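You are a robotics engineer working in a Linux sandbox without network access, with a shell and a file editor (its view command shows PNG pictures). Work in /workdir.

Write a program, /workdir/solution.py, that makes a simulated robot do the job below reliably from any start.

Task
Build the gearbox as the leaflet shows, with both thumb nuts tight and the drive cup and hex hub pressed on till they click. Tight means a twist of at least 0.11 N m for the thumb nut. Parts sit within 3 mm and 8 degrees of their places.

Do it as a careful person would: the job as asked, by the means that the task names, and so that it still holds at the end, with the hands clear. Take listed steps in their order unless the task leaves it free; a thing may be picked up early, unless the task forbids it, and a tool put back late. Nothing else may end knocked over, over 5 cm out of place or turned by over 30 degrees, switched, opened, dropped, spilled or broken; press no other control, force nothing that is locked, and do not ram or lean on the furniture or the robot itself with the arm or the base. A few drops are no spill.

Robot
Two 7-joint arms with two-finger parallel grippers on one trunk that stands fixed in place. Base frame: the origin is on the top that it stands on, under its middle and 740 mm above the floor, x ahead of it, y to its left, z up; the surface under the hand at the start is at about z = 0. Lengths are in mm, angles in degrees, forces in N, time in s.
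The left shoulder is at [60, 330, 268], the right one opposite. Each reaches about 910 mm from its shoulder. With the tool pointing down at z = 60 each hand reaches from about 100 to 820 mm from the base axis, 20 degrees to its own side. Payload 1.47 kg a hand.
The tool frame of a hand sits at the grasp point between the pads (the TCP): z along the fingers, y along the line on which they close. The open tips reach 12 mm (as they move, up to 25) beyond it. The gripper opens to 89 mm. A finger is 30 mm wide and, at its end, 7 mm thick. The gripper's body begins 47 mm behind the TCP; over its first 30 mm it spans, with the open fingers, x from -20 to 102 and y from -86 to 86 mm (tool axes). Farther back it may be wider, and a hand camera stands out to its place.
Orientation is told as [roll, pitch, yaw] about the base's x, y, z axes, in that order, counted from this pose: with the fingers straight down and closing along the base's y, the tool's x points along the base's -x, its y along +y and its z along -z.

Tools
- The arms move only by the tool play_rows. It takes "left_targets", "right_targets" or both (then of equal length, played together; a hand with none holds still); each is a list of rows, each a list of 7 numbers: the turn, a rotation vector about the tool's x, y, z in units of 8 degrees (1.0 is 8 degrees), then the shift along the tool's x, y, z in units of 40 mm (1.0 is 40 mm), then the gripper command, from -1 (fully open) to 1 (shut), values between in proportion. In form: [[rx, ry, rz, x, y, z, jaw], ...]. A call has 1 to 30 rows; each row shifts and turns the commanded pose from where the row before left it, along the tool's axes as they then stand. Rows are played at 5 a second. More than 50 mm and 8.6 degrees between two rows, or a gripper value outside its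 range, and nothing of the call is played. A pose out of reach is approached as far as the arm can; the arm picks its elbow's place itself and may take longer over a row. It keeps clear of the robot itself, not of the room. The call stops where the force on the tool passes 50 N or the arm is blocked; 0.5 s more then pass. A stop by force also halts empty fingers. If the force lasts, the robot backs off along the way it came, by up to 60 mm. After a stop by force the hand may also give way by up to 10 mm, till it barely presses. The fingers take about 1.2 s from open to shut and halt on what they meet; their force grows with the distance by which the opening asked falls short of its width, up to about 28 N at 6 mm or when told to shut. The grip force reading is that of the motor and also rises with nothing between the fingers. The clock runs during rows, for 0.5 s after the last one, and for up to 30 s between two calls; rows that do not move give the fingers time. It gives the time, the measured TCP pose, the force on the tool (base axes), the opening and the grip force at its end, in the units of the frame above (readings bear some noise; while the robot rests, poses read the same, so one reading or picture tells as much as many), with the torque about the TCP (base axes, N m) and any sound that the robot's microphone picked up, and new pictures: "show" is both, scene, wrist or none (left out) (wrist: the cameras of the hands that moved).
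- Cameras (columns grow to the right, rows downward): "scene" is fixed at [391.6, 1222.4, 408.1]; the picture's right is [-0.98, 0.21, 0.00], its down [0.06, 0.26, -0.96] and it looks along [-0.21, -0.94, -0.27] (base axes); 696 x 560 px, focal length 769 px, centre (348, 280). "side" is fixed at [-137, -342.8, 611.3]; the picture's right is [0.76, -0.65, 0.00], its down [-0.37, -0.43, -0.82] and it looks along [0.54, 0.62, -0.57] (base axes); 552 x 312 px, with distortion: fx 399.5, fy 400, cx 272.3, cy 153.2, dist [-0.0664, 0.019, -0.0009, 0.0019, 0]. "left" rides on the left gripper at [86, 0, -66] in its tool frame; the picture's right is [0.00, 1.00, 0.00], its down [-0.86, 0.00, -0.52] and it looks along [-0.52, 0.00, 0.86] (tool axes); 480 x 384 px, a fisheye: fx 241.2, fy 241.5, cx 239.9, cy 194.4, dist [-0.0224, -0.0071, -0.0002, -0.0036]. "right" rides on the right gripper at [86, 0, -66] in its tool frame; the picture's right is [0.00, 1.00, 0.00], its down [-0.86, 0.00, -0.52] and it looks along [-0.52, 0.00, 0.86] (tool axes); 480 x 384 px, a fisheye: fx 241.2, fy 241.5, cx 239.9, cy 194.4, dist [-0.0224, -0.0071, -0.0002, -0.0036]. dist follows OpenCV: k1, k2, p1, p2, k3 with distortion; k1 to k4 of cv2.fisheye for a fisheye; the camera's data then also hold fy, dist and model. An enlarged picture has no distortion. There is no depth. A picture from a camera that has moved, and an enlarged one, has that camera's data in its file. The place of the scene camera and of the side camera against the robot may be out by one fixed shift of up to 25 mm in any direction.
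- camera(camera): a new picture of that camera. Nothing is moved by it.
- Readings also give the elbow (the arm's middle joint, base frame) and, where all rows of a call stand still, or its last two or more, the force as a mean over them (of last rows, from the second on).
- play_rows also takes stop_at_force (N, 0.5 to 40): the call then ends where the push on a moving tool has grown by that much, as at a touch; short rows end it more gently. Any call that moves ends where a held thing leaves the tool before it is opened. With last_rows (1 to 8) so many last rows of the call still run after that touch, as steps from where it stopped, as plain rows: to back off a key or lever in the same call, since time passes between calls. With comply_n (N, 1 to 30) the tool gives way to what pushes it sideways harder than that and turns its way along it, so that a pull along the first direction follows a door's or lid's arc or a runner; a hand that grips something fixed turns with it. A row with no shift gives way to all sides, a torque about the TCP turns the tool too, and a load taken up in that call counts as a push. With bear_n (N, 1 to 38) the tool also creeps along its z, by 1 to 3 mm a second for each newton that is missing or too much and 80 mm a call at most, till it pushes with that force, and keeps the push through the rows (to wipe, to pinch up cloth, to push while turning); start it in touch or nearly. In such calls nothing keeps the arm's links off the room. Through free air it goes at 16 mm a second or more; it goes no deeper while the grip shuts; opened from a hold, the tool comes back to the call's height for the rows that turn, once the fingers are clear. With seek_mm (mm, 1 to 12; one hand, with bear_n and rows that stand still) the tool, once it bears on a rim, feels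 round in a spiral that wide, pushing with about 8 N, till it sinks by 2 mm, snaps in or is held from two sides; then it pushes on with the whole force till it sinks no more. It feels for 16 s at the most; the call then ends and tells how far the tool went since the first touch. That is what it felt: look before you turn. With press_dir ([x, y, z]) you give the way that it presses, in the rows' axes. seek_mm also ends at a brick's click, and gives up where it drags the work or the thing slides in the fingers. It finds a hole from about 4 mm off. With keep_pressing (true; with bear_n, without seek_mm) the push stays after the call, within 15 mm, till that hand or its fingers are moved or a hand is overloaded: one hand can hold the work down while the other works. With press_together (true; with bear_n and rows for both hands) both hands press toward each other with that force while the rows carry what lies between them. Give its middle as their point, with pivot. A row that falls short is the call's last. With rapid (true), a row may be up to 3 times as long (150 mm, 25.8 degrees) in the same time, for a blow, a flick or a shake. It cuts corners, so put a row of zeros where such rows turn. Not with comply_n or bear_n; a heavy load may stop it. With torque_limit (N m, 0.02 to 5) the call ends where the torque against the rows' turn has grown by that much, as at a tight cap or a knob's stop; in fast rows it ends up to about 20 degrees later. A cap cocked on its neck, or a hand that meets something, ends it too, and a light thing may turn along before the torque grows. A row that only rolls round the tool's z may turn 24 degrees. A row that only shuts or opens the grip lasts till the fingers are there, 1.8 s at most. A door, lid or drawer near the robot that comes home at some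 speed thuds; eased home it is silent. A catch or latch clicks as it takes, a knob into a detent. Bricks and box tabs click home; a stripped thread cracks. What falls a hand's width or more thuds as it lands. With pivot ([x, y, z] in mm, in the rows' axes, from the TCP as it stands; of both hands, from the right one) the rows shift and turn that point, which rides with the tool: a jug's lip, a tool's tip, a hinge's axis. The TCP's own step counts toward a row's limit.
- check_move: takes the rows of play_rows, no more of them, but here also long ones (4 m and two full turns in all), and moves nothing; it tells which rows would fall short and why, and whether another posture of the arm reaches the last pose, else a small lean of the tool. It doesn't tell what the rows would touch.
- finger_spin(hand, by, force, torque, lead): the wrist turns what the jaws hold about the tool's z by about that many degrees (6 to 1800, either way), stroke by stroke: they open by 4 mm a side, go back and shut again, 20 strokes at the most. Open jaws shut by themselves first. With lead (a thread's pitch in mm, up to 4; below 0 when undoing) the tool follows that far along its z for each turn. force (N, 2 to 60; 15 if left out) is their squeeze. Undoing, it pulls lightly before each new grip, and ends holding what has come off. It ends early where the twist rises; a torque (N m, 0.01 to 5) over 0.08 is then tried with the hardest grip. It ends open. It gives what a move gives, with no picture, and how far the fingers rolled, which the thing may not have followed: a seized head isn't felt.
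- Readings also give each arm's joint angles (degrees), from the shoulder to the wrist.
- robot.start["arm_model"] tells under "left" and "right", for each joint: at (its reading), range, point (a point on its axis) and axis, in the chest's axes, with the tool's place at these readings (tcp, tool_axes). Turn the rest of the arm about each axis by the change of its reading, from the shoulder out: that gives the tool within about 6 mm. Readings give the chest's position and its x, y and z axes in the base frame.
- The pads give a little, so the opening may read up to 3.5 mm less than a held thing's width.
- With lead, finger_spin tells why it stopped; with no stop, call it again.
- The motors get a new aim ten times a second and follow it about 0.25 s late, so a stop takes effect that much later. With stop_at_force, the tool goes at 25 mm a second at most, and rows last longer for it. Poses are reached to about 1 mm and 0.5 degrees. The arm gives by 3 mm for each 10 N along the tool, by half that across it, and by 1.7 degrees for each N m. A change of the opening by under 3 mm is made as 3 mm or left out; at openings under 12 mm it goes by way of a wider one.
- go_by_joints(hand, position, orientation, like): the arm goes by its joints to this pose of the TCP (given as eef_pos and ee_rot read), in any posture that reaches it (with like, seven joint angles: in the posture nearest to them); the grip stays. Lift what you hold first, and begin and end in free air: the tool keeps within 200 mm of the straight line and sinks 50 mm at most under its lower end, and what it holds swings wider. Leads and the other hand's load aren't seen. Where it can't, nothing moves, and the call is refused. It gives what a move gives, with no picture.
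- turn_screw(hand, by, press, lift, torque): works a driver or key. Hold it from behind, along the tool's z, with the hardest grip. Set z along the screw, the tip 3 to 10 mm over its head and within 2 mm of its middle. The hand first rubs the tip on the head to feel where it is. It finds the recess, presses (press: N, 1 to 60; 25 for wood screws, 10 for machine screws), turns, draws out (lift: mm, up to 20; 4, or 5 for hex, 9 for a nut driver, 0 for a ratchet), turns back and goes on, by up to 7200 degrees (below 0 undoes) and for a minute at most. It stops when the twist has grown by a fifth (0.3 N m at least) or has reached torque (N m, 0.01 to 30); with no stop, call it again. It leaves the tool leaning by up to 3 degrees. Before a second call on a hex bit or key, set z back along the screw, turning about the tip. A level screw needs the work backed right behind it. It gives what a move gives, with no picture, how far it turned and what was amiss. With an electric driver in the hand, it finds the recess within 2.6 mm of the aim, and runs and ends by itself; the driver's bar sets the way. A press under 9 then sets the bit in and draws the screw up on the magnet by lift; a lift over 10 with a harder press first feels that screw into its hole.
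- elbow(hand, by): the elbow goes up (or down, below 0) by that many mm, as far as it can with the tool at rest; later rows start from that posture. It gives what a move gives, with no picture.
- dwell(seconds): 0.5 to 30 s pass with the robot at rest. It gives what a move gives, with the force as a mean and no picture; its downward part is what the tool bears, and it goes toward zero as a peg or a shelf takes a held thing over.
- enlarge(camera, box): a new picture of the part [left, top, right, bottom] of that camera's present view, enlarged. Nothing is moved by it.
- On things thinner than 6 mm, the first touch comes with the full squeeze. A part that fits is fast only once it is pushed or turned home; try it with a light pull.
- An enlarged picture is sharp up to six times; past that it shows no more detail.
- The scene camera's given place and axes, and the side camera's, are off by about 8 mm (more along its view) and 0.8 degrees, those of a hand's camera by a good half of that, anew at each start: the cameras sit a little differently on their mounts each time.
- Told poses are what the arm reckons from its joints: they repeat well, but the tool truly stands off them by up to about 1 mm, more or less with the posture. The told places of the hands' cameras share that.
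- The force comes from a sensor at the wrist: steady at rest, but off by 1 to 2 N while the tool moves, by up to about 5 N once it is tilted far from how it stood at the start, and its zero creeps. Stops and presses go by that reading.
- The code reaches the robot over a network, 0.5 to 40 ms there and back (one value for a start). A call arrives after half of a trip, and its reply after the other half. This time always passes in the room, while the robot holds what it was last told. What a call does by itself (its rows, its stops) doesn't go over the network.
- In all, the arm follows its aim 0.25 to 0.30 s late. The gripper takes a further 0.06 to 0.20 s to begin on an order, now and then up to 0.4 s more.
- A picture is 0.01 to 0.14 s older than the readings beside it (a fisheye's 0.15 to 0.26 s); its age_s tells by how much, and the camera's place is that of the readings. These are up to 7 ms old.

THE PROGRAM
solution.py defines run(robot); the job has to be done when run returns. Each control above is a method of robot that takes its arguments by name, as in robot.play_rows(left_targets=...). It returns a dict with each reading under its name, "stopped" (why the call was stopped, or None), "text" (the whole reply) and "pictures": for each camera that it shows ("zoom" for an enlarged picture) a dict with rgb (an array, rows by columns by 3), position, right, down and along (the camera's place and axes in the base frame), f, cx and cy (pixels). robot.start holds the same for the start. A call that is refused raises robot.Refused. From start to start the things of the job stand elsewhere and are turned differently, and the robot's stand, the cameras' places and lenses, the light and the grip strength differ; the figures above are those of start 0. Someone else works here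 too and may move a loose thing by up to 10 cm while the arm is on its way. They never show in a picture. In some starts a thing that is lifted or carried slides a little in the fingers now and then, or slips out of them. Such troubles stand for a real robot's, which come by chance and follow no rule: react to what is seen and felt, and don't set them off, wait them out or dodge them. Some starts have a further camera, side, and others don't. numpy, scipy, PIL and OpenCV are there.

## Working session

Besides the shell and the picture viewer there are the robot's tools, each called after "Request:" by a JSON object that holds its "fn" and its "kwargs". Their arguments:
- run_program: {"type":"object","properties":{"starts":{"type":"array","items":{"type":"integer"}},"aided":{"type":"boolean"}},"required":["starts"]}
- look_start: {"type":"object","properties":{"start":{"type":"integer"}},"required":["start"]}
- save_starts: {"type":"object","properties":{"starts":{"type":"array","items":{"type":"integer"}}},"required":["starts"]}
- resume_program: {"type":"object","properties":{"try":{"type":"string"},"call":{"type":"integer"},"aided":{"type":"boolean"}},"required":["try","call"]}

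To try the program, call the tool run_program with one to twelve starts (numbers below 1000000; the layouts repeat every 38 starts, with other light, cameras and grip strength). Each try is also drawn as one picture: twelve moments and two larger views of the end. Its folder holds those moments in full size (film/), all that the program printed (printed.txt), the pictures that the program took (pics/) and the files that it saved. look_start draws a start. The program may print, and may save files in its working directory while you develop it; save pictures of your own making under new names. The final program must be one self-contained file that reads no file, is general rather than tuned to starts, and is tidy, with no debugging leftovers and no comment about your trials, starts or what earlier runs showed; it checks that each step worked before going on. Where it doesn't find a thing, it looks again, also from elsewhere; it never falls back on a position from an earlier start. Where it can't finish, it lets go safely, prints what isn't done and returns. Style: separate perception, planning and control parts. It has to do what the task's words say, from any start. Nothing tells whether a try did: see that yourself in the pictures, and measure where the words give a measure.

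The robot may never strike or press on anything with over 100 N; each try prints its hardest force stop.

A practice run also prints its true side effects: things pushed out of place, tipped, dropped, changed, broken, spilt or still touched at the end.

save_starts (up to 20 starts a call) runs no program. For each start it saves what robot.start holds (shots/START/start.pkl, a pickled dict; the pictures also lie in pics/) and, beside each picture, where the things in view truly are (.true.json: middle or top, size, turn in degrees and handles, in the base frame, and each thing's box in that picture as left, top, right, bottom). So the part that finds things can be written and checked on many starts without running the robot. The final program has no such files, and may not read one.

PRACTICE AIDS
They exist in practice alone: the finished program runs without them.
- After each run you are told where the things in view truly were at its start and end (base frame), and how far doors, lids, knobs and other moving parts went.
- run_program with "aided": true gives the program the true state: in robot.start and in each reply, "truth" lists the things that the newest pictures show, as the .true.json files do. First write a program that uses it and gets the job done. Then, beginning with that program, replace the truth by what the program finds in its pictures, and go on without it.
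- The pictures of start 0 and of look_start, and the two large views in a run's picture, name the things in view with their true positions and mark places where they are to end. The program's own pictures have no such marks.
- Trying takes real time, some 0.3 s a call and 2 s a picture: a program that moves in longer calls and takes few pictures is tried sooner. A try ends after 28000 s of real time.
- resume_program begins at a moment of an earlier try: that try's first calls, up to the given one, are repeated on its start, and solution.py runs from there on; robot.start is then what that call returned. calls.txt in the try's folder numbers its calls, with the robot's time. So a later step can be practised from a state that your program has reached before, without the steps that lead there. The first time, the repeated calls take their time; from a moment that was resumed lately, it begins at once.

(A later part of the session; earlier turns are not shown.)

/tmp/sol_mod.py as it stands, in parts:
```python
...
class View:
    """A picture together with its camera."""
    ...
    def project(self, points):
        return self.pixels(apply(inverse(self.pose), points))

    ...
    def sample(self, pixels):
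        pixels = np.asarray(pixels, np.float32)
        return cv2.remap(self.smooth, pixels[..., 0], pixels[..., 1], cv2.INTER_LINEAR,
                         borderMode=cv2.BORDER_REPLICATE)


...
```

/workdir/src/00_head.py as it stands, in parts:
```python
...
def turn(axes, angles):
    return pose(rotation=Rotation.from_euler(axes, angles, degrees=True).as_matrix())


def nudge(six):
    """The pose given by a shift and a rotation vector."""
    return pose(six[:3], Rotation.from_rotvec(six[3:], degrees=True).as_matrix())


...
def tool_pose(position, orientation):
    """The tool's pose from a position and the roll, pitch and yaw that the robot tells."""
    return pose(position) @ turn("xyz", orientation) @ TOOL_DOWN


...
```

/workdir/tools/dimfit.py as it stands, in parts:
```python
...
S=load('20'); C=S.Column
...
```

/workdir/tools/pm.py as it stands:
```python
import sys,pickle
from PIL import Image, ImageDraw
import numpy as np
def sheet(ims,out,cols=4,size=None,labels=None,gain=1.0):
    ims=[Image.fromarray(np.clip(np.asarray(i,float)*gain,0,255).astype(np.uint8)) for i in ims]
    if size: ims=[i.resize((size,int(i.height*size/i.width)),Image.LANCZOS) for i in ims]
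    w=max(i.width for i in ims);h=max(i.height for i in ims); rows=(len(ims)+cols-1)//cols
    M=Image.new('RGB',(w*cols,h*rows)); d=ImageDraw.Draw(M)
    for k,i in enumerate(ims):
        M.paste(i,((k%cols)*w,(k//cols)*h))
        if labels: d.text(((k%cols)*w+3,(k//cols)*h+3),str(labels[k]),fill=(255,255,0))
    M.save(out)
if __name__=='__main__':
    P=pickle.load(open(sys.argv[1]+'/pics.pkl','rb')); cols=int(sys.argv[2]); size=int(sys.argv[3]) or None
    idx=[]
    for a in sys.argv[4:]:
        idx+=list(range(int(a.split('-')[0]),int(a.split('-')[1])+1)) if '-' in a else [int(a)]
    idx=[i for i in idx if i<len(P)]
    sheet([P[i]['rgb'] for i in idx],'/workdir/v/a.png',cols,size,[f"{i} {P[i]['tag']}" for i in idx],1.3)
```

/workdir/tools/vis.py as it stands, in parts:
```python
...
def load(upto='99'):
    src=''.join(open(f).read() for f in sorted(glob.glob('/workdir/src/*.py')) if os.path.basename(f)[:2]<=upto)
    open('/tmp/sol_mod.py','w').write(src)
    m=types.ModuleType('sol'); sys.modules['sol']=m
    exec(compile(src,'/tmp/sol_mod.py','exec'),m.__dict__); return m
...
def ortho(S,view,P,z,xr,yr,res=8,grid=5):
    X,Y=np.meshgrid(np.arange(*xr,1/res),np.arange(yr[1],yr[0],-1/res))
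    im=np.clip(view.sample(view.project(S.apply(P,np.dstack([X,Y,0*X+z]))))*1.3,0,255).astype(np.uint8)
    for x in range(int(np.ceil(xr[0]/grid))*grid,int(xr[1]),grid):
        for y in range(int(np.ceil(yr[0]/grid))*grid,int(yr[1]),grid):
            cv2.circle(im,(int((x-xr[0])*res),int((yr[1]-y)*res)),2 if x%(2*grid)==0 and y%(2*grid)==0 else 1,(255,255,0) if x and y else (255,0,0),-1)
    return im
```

Request:
{"fn": "run_program", "kwargs": {"starts": [9]}}

```text
start 9: the program ran to its end; ended at 131 s after 100 calls; force stops 0; side effects: gearbox cover is still touched; picture: runs/008_start9/film.png
truly, at the start (base frame, mm): gearbox base middle [222.0, -91.0, 27.0], turned -171.0 degrees; skate bearing middle [301.0, 124.0, 17.0], turned -73.0 degrees; skate bearing middle [313.0, 84.0, 17.0], turned -73.0 degrees; skate bearing middle [325.0, 44.0, 17.0], turned -73.0 degrees; skate bearing middle [341.0, 136.0, 17.0], turned -73.0 degrees; skate bearing middle [353.0, 96.0, 17.0], turned -73.0 degrees; skate bearing middle [365.0, 56.0, 17.0], turned -73.0 degrees; input gear middle [325.0, -223.0, 28.0], turned -73.0 degrees; cluster gear middle [478.0, -115.0, 21.0], turned -44.0 degrees; output gear middle [389.0, -299.0, 28.0], turned 9.0 degrees; gearbox cover middle [176.0, 76.0, 16.0], turned 126.0 degrees; thumb nut middle [328.0, -327.0, 7.0], turned 175.0 degrees; thumb nut middle [174.0, -298.0, 7.0], turned 23.0 degrees; drive cup middle [380.0, -44.0, 8.0], turned -11.0 degrees; hex hub middle [367.0, -92.0, 8.0], turned 14.0 degrees; leaflet middle [630.0, -69.0, 133.0], turned -90.0 degrees
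truly, at the end (base frame, mm): gearbox base middle [222.0, -91.0, 27.0], turned -171.0 degrees; skate bearing middle [301.0, 124.0, 17.0], turned -73.0 degrees; skate bearing middle [313.0, 84.0, 17.0], turned -73.0 degrees; skate bearing middle [325.0, 44.0, 17.0], turned -73.0 degrees; skate bearing middle [341.0, 136.0, 17.0], turned -73.0 degrees; skate bearing middle [353.0, 96.0, 17.0], turned -73.0 degrees; skate bearing middle [365.0, 56.0, 17.0], turned -73.0 degrees; input gear middle [325.0, -223.0, 28.0], turned -77.0 degrees; cluster gear middle [374.0, -71.0, 14.0], turned 128.0 degrees; output gear middle [388.0, -299.0, 28.0], turned 8.0 degrees; gearbox cover middle [351.0, -44.0, 233.0], turned -179.0 degrees; thumb nut middle [328.0, -327.0, 7.0], turned 175.0 degrees; thumb nut middle [174.0, -298.0, 7.0], turned 23.0 degrees; drive cup middle [368.0, -48.0, 8.0], turned -113.0 degrees; hex hub middle [364.0, -93.0, 8.0], turned 15.0 degrees; bearing rack middle [333.0, 90.0, 9.0], turned -73.0 degrees
tool got"]
 dwell t=105.7 (1.4) r [328.4, -327.3, 29.7] [0.0, 0.0, -179.9] F [-0.19, -0.05, 0.49] T [-0.01, -0.02, 0.02] w 18.0 28.0 q   
 play_r t=107.1 (1.0) r [328.4, -327.3, 29.6] [0.0, 0.0, -179.9] F [-0.24, -0.06, 0.36] T [0.0, -0.04, 0.02] w 38.0 0.1 q   
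 play_r t=108.1 (0.7) r [328.6, -326.8, 110.0] [0.0, 0.3, -179.9] F [0.1, 0.0, 0.2] T [-0.02, 0.01, -0.01] w 38.0 0.0 q   
 go_by_ t=111.0 (2.2) r [260.3, -99.7, 200.2] [0.0, 0.1, 126.1] F [0.3, -0.1, -0.3] T [0.0, 0.03, 0.0] w 38.0 0.0 q [46, -31, 2, 150, 1, 61, 102]  
     want [ 260. -100.  200.] [ 49. -31.   0. 151.  -0.  61. 103.]
 play_r t=112.3 (1.6) r [260.3, -99.7, 200.2] [0.0, 0.1, 126.1] F [0.25, -0.1, -0.26] T [0.02, 0.03, 0.0] w 78.0 0.0 q   
 go_by_ t=113.7 (1.4) r [169.2, 85.9, 130.0] [0.1, 0.3, 126.1] F [-0.2, -0.3, -0.2] T [0.04, -0.03, 0.01] w 78.0 0.1 q [71, 1, 4, 134, 0, 46, 129]  
     want [168.9  85.7 130. ] [ 75.   0.   0. 134.  -0.  46. 129.]
 play_r t=115.7 (1.8) r [169.4, 85.5, 35.7] [0.0, 0.1, 126.1] F [0.21, 0.23, -0.33] T [0.01, 0.02, 0.01] w 78.0 0.1 q   
  pic 18 cover pre 1062.4
 play_r t=117.6 (2.7) r [169.3, 85.4, 36.1] [0.0, 0.1, 126.1] F [0.13, 0.19, 0.13] T [-0.1, 0.0, -0.01] w 58.0 26.9 q   
 dwell t=119.1 (2.9) r [169.3, 85.4, 36.1] [0.0, 0.1, 126.1] F [0.13, 0.28, 0.34] T [-0.03, 0.03, 0.0] w 58.0 27.4 q   
 play_r t=121.0 (2.6) r [169.4, 85.6, 136.3] [0.0, 0.1, 126.1] F [-0.18, -0.23, -0.54] T [-0.03, -0.04, 0.0] w 58.0 26.8 q   
  pic 19 cover held 216.2
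 go_by_ t=123.2 (3.3) r [260.0, -98.7, 200.1] [0.0, 0.1, 126.1] F [0.3, -0.2, -0.8] T [0.04, 0.05, -0.01] w 58.0 27.2 q [47, -31, 2, 150, 1, 61, 102]  
     want [ 260. -100.  200.] [ 49. -31.   0. 151.  -0.  61. 103.]
 go_by_ t=125.9 (3.5) r [339.7, -40.4, 254.8] [-0.3, -0.1, 179.8] F [0.1, 0.4, -0.6] T [-0.06, 0.01, 0.0] w 58.0 26.8 q [45, -14, 1, 127, 0, 67, 46]  
     want [340. -40. 255.] [ 46. -14.   0. 127.  -0.  67.  46.]
 dwell t=127.4 (2.1) r [339.7, -40.3, 254.9] [-0.3, -0.1, 179.8] F [0.2, 0.37, -0.64] T [-0.06, 0.02, 0.0] w 58.0 26.7 q   
  pic 20 cover side 532.5
 go_by_ t=129.7 (3.1) r [339.9, -61.5, 242.1] [-59.9, -0.2, -179.9] F [0.0, -0.4, -0.1] T [-0.08, 0.01, 0.01] w 58.0 27.0 q [19, -28, 0, 156, 75, 58, -29]  
     want [340.  -61.7 242.5] [ 19. -28.   0. 156.  75.  58. -29.]
 dwell t=131.2 (1.4) r [340.0, -61.4, 242.4] [-59.8, -0.1, -179.9] F [-0.02, -0.31, -0.15] T [-0.08, 0.01, 0.02] w 58.0 26.9 q   
  pic 21 cover under 532.5
  pic 22 cover under 1158.4
  pic 23 cover under 1158.4
```

```bash
cd /workdir; grep -v -e want runs/008_start9/printed.txt | cut -c1-250 | sed -n '4,26p'; grep -e REF -e "NO IK" -e STOP runs/008_start9/printed.txt | cut -c1-300;  python3 tools/pm.py runs/008_start9 5 384 0-24
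```

```text
 play_r t=10.9 (1.4) r [330.1, -260.0, 249.7] [0.0, 0.1, 179.9] F [-0.53, -0.23, 0.07] T [0.03, -0.09, 0.0] w 28.1 0.1 q   
 go_by_ t=12.3 (1.4) r [324.9, -222.9, 129.9] [0.1, 0.0, 179.9] F [-0.1, -0.3, -0.2] T [0.03, -0.01, 0.0] w 28.1 0.0 q [21, -29, 1, 161, 1, 48, 22]  
 play_r t=14.1 (1.6) r [325.1, -223.6, 65.7] [0.0, 0.1, 179.9] F [0.03, 0.2, -0.24] T [-0.04, -0.06, 0.01] w 28.1 0.1 q   
  pic 0 input pre 1103.3
 play_r t=15.5 (1.3) r [325.1, -223.6, 65.7] [0.0, 0.1, 179.9] F [-0.24, 0.19, -0.12] T [-0.04, -0.06, 0.01] w 8.0 27.9 q   
 dwell t=17.0 (1.4) r [325.1, -223.6, 65.6] [0.0, 0.1, 179.9] F [-0.25, 0.24, -0.09] T [-0.04, -0.05, 0.01] w 8.0 28.3 q   
 play_r t=18.8 (1.9) r [324.8, -223.0, 166.0] [0.0, 0.1, 179.9] F [-0.55, -0.42, 0.31] T [0.04, -0.03, -0.01] w 8.0 27.8 q   
  pic 1 input held 1006.4
 go_by_ t=20.3 (2.4) r [339.9, -39.8, 268.1] [0.0, 0.0, 179.9] F [-0.4, -0.2, -0.5] T [0.02, -0.06, 0.01] w 8.0 27.9 q [44, -14, 2, 125, 0, 69, 46]  
 dwell t=21.9 (2.0) r [339.9, -40.0, 267.9] [0.0, 0.1, 179.9] F [-0.28, -0.27, -0.58] T [0.04, -0.05, 0.01] w 8.0 27.6 q   
  pic 2 input side 1338.8
  pic 3 hand side 663.2
 go_by_ t=24.4 (3.2) r [339.9, -40.0, 268.2] [0.0, 0.0, 90.1] F [-0.2, -0.1, -0.3] T [0.01, -0.04, 0.0] w 8.0 28.1 q [45, -14, 1, 125, 0, 69, 136]  
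 dwell t=25.9 (1.6) r [339.9, -40.0, 268.2] [0.0, 0.0, 90.2] F [-0.27, -0.09, -0.42] T [0.0, -0.04, 0.0] w 8.0 27.9 q   
  pic 4 hand side 663.2
  pic 5 hand side 1656.1
 go_by_ t=28.9 (3.4) r [325.0, -223.0, 129.8] [0.3, -0.2, 179.9] F [-0.6, 0.0, -0.6] T [-0.01, -0.08, 0.0] w 8.0 27.3 q [21, -29, 1, 161, 0, 48, 22]  
 play_r t=30.3 (1.6) r [324.7, -222.8, 68.5] [-0.1, 0.1, 179.9] F [0.0, 0.1, -0.1] T [-0.02, -0.01, -0.01] w 8.0 27.9 q   
 play_r t=31.7 (1.8) r [325.1, -222.9, 66.8] [-0.1, 0.1, 179.9] F [-0.4, -0.2, 0.1] T [0.02, -0.06, -0.01] w 8.0 27.9 q  STOP:stopped in row 4 (right hand): the force on the tool changed by as much as was asked; the commanded pose now lies on the row
 dwell t=32.7 (1.4) r [325.2, -222.8, 66.8] [-0.1, 0.1, 179.9] F [-0.5, -0.14, 0.1] T [0.0, -0.06, -0.01] w 8.0 28.0 q   
 play_r t=33.8 (1.1) r [325.2, -222.8, 66.8] [-0.1, 0.1, 179.9] F [-0.47, -0.11, 0.1] T [0.01, -0.07, -0.01] w 27.6 0.0 q   
 play_r t=35.0 (1.1) r [324.6, -223.0, 147.0] [-0.1, 0.2, 179.9] F [-0.1, -0.1, -0.2] T [0.01, -0.02, 0.0] w 27.6 0.2 q   
 play_r t=35.8 (0.7) r [324.7, -222.9, 146.9] [-0.1, 0.1, 179.9] F [-0.13, -0.12, -0.23] T [0.01, -0.01, -0.02] w 27.6 0.0 q   
 play_r t=31.7 (1.8) r [325.1, -222.9, 66.8] [-0.1, 0.1, 179.9] F [-0.4, -0.2, 0.1] T [0.02, -0.06, -0.01] w 8.0 27.9 q  STOP:stopped in row 4 (right hand): the force on the tool changed by as much as was asked; the commanded pose now lies on the row's line, as far along as the tool got ["stopped in
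 play_r t=55.2 (2.2) r [388.9, -298.7, 65.8] [-0.2, 0.2, 179.9] F [0.2, 0.1, 0.0] T [-0.02, -0.01, 0.0] w 8.0 28.0 q  STOP:stopped in row 5 (right hand): the force on the tool changed by as much as was asked; the commanded pose now lies on the row's line, as far along as the tool got ["stopped in ro
 go_by_ t=70.4 (2.5) r [402.9, -62.0, 218.9] [-0.2, -0.1, 141.4] F [-1.2, 2.1, 0.3] T [-0.26, -0.18, 0.0] w 0.0 22.8 q [31, -6, 7, 125, 1, 61, 76] STOP:stopped (right hand): the held thing left the tool; the commanded pose is now the measured one ['heard: thud', 'stopped (right hand): the held thing
 play_r t=104.7 (1.6) r [328.4, -327.3, 29.7] [0.0, 0.1, -179.9] F [-0.1, -0.1, 0.6] T [0.0, -0.03, 0.02] w 18.0 28.4 q  STOP:stopped in row 6 (right hand): the force on the tool changed by as much as was asked; the commanded pose now lies on the row's line, as far along as the tool got ["stopped in
```

View /workdir/v/a.png

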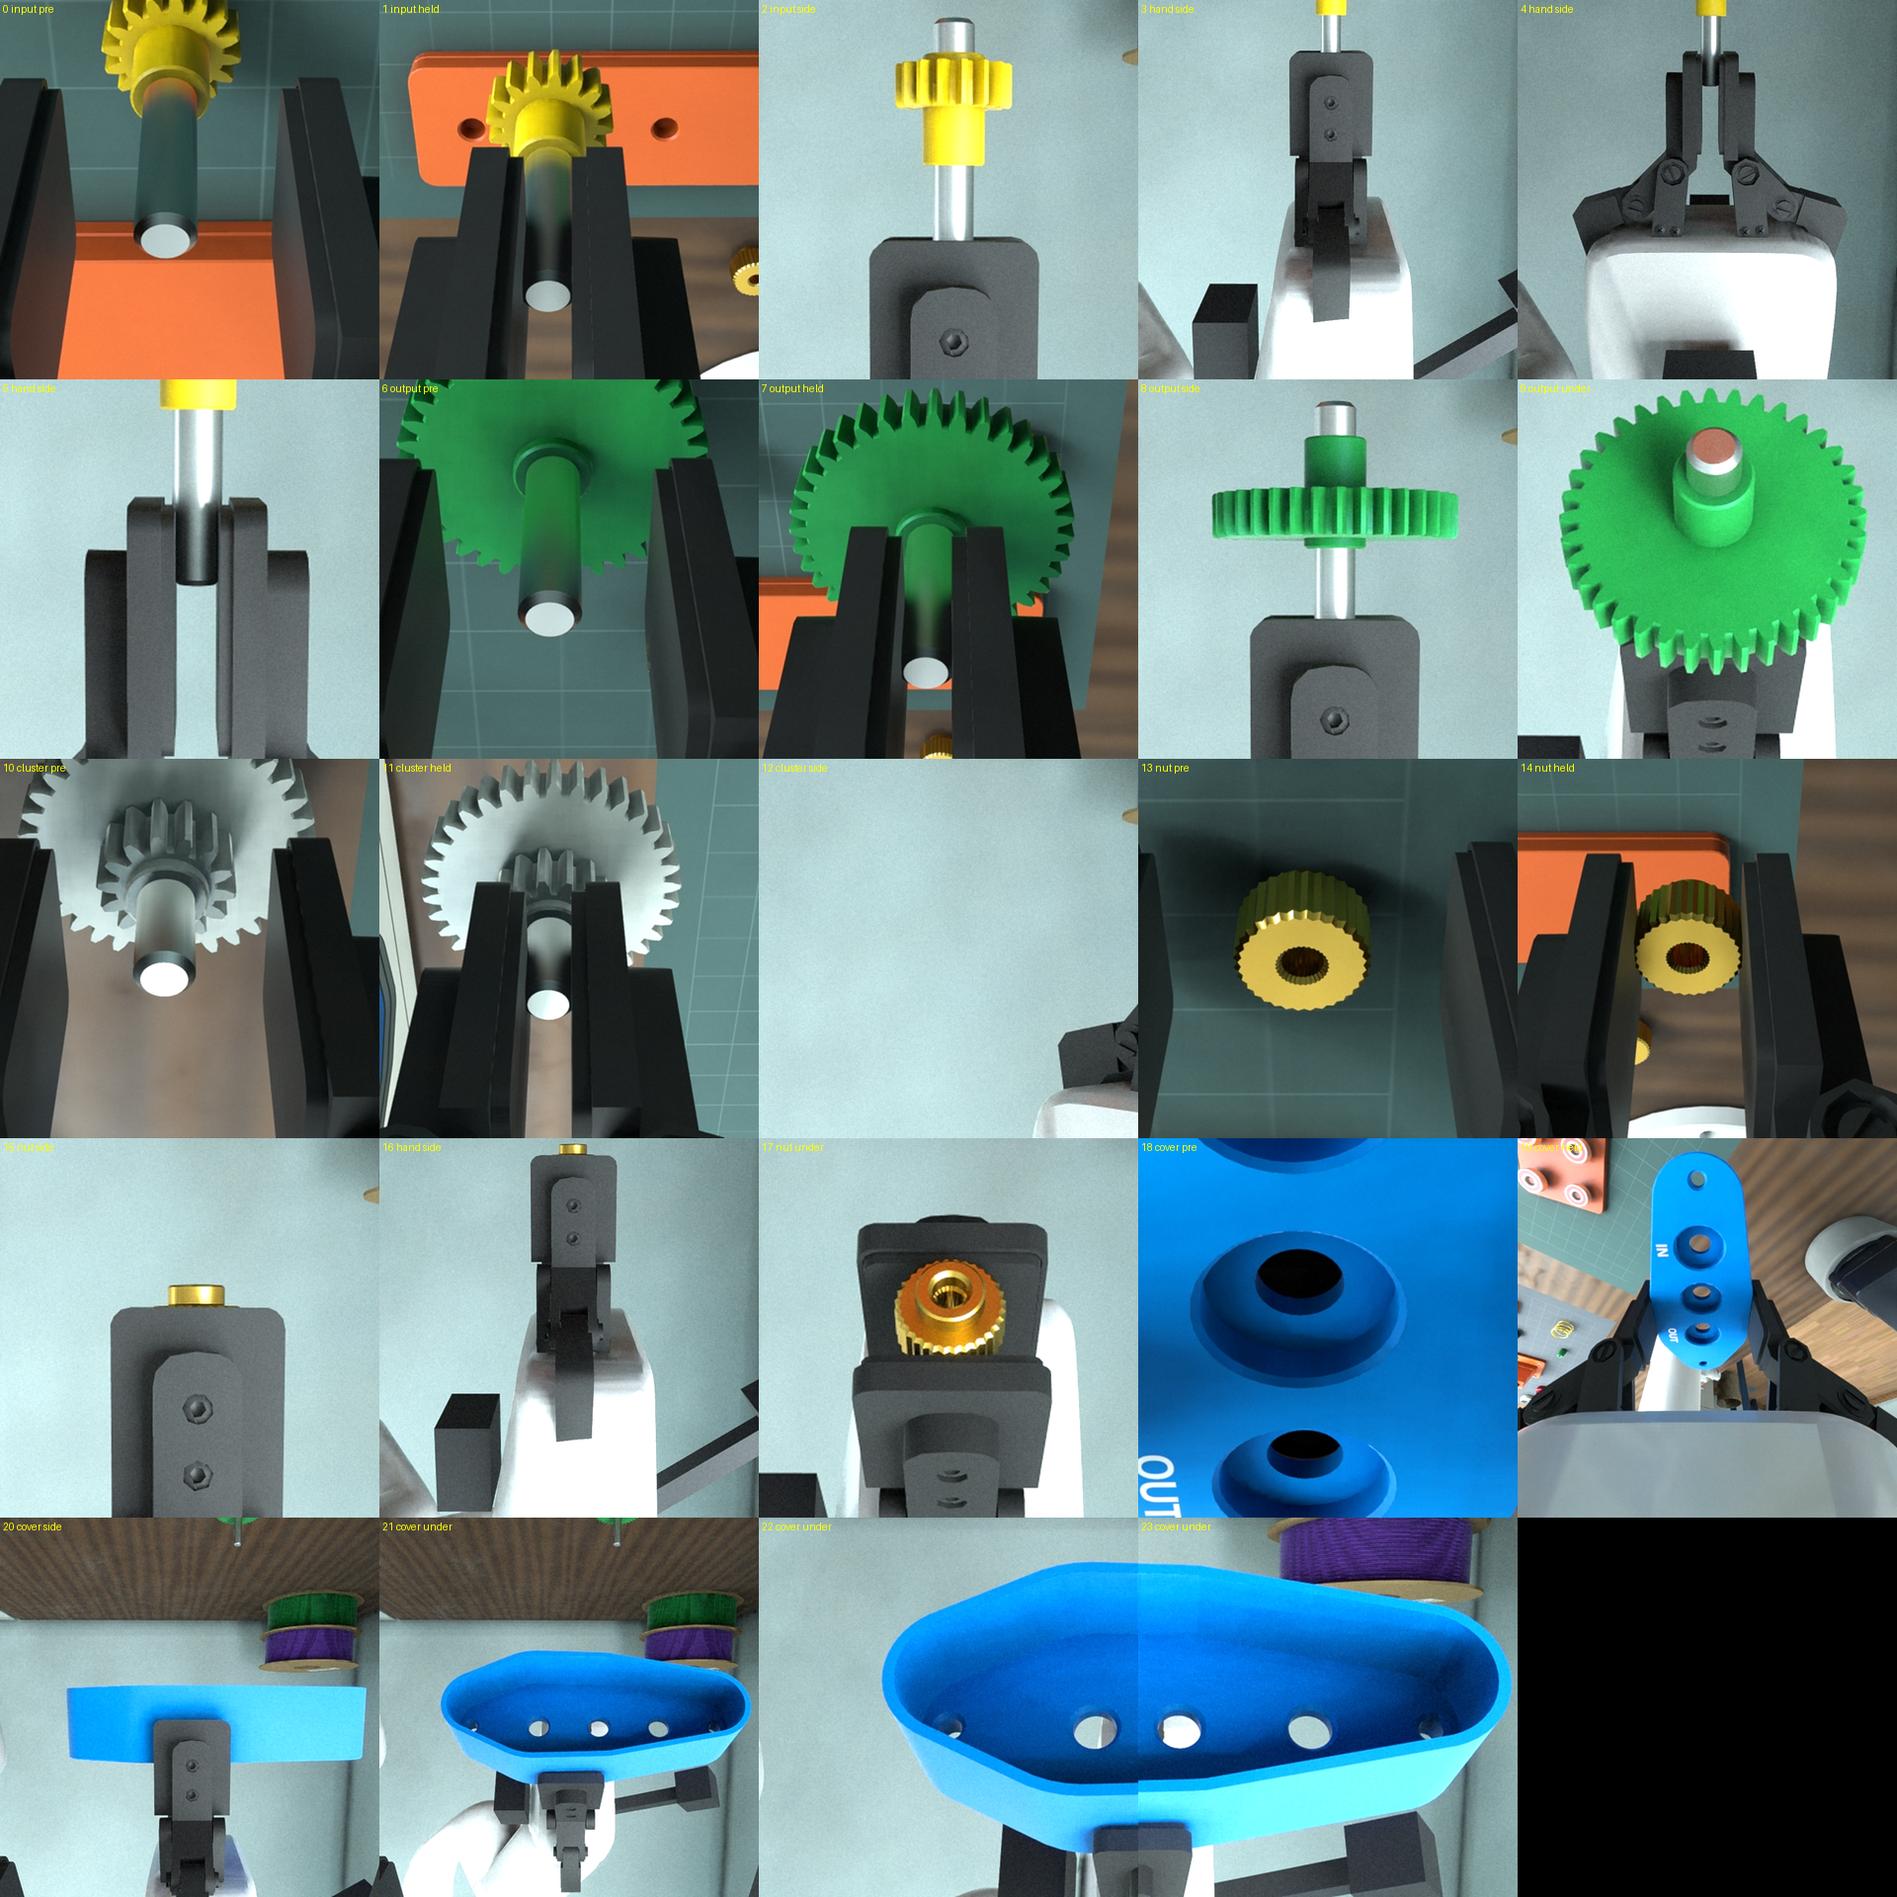

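```bash
cd /workdir; cat > /tmp/t.py <<'E'
import sys; sys.path.insert(0,'/workdir/tools')
from dimfit import *
np.set_printoptions(precision=2,suppress=True,linewidth=160)
D,m=pickle.load(open('/tmp/d1.pkl','rb'))
P=pickle.load(open('/workdir/runs/008_start9/pics.pkl','rb'))
def toolof(p,h): return S.tool_pose(p['read'][h+'_eef_pos'],p['read'][h+'_ee_rot'])
ims=[]
for i,xr,yr,res,rot in ((2,(-25,25),(-5,70),9,0),(8,(-28,28),(-5,70),9,0),(15,(-20,20),(-5,70),9,0)):
    F=toolof(P[i],'right')@S.turn('x',90)
    ims.append(ortho(S,S.View(P[i]),F,0,xr,yr,res))
sheet(ims,'/workdir/v/a.png',3)
ims=[]
for i,rot in ((3,0),(4,90)):
    F=toolof(P[i],'right')@S.turn('z',rot)@S.turn('x',90)
    ims.append(ortho(S,S.View(P[i]),F,0,(-85,85),(-120,40),4,10))
sheet(ims,'/workdir/v/b.png',2)
Q=pickle.load(open('/workdir/runs/007_start9/pics.pkl','rb'))
for i,xy,z,r in ((15,(325,-223),16,9.3),(18,(389,-299),26,24.2),(27,(478,-115),16,23),(27,(478,-115),26,8)):
    v=S.View(Q[i],S.nudge(m)); a=np.arange(720)*np.pi/360
    c=v.sample(v.project(np.c_[xy[0]+r*np.cos(a),xy[1]+r*np.sin(a),0*a+z])[None])[0].sum(1)
    f=np.abs(np.fft.rfft(c)); f[:8]=0; print(i,np.argsort(-f)[:3])
E
python3 /tmp/t.py
```

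```text
15 [16 15 17]
18 [37 36 38]
27 [37 36 38]
27 [14 15 29]
```

View /workdir/v/a.png

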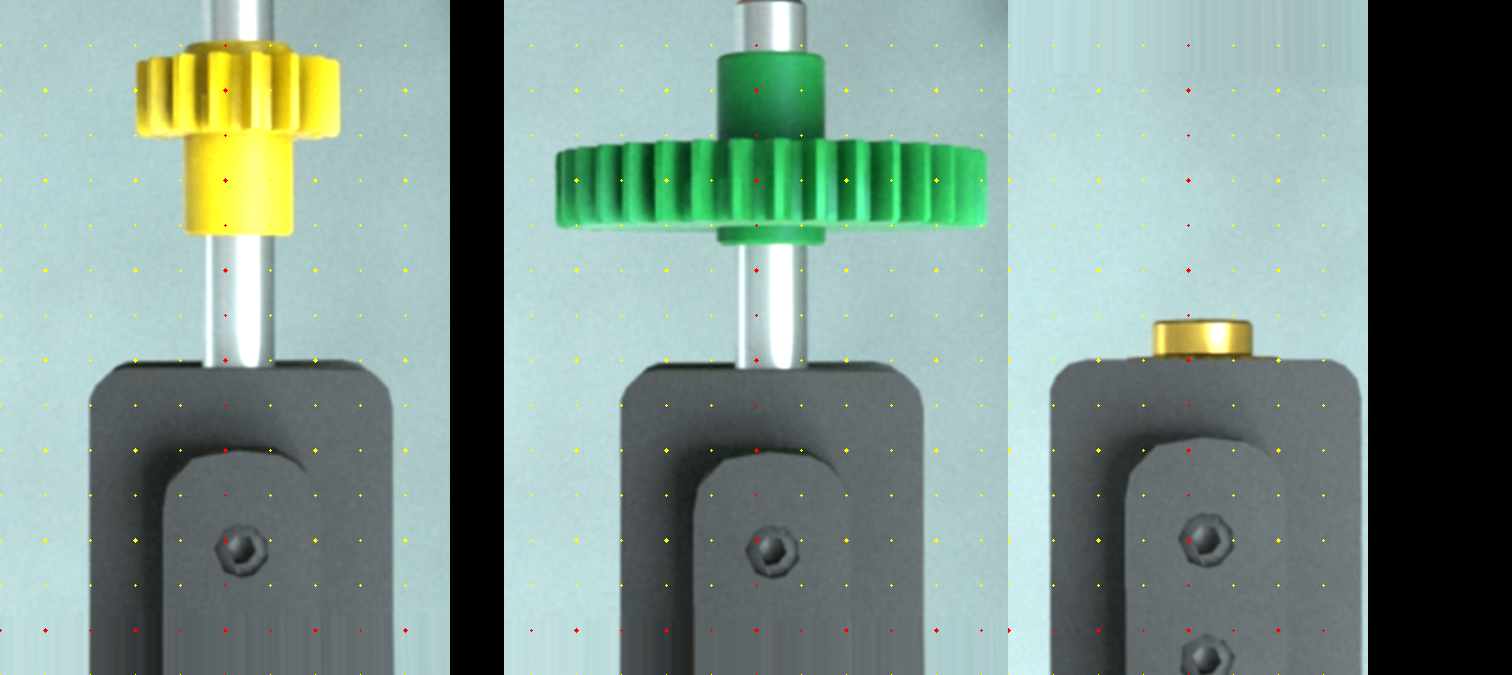

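View /workdir/v/b.png

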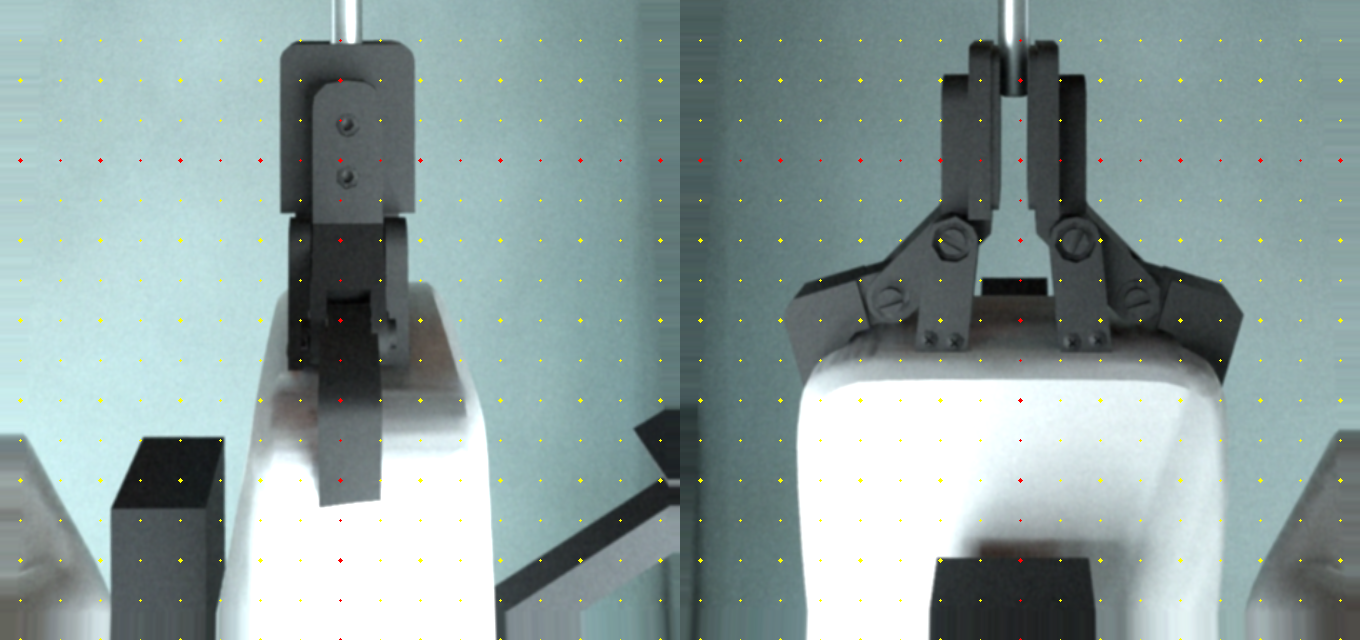

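```bash
cd /workdir && ls -la . src tools runs v 2>/dev/null | head -120 && wc -l src/*.py tools/*.py
```

```text
.:
total 56
drwxr-xr-x  9 agent agent  4096 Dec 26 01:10 .
drwxr-xr-x 22 root  root   4096 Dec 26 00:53 ..
drwxr-xr-x  2 agent agent  4096 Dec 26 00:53 pics
drwxr-xr-x  8 agent agent  4096 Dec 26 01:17 runs
drwxr-xr-x 40 agent agent  4096 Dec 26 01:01 shots
-rw-r--r--  1 agent agent 12792 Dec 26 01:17 solution.py
drwxr-xr-x  2 agent agent  4096 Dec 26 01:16 src
drwxr-xr-x  3 agent agent  4096 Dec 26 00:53 start0
drwxr-xr-x  2 agent agent  4096 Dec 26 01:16 tools
drwxr-xr-x  2 agent agent  4096 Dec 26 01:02 v

runs:
total 32
drwxr-xr-x 8 agent agent 4096 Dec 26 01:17 .
drwxr-xr-x 9 agent agent 4096 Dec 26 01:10 ..
drwxr-xr-x 4 agent agent 4096 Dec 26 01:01 003_start0
drwxr-xr-x 4 agent agent 4096 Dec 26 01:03 004_start3
drwxr-xr-x 4 agent agent 4096 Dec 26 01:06 005_start9
drwxr-xr-x 4 agent agent 4096 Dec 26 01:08 006_start9
drwxr-xr-x 4 agent agent 4096 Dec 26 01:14 007_start9
drwxr-xr-x 4 agent agent 4096 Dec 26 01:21 008_start9

src:
total 32
drwxr-xr-x 2 agent agent 4096 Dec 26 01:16 .
drwxr-xr-x 9 agent agent 4096 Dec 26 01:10 ..
-rw-r--r-- 1 agent agent 2876 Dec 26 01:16 00_head.py
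-rw-r--r-- 1 agent agent 7492 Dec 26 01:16 10_solids.py
-rw-r--r-- 1 agent agent 6793 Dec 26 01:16 20_view.py
-rw-r--r-- 1 agent agent 3611 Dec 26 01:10 40_kin.py

tools:
total 36
drwxr-xr-x 2 agent agent 4096 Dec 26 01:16 .
drwxr-xr-x 9 agent agent 4096 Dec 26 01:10 ..
-rw-r--r-- 1 agent agent 4231 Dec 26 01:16 dimfit.py
-rw-r--r-- 1 agent agent 4448 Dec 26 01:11 lib0.py
-rw-r--r-- 1 agent agent  775 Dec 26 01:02 mont.py
-rw-r--r-- 1 agent agent 1056 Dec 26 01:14 pm.py
-rw-r--r-- 1 agent agent 1357 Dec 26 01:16 vis.py

v:
total 2928
drwxr-xr-x 2 agent agent    4096 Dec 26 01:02 .
drwxr-xr-x 9 agent agent    4096 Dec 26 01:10 ..
-rw-r--r-- 1 agent agent  674360 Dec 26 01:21 a.png
-rw-r--r-- 1 agent agent  633887 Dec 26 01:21 b.png
-rw-r--r-- 1 agent agent 1676489 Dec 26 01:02 c.png
  103 src/00_head.py
  156 src/10_solids.py
  141 src/20_view.py
   71 src/40_kin.py
   51 tools/dimfit.py
   68 tools/lib0.py
   16 tools/mont.py
   19 tools/pm.py
   23 tools/vis.py
  648 total
```

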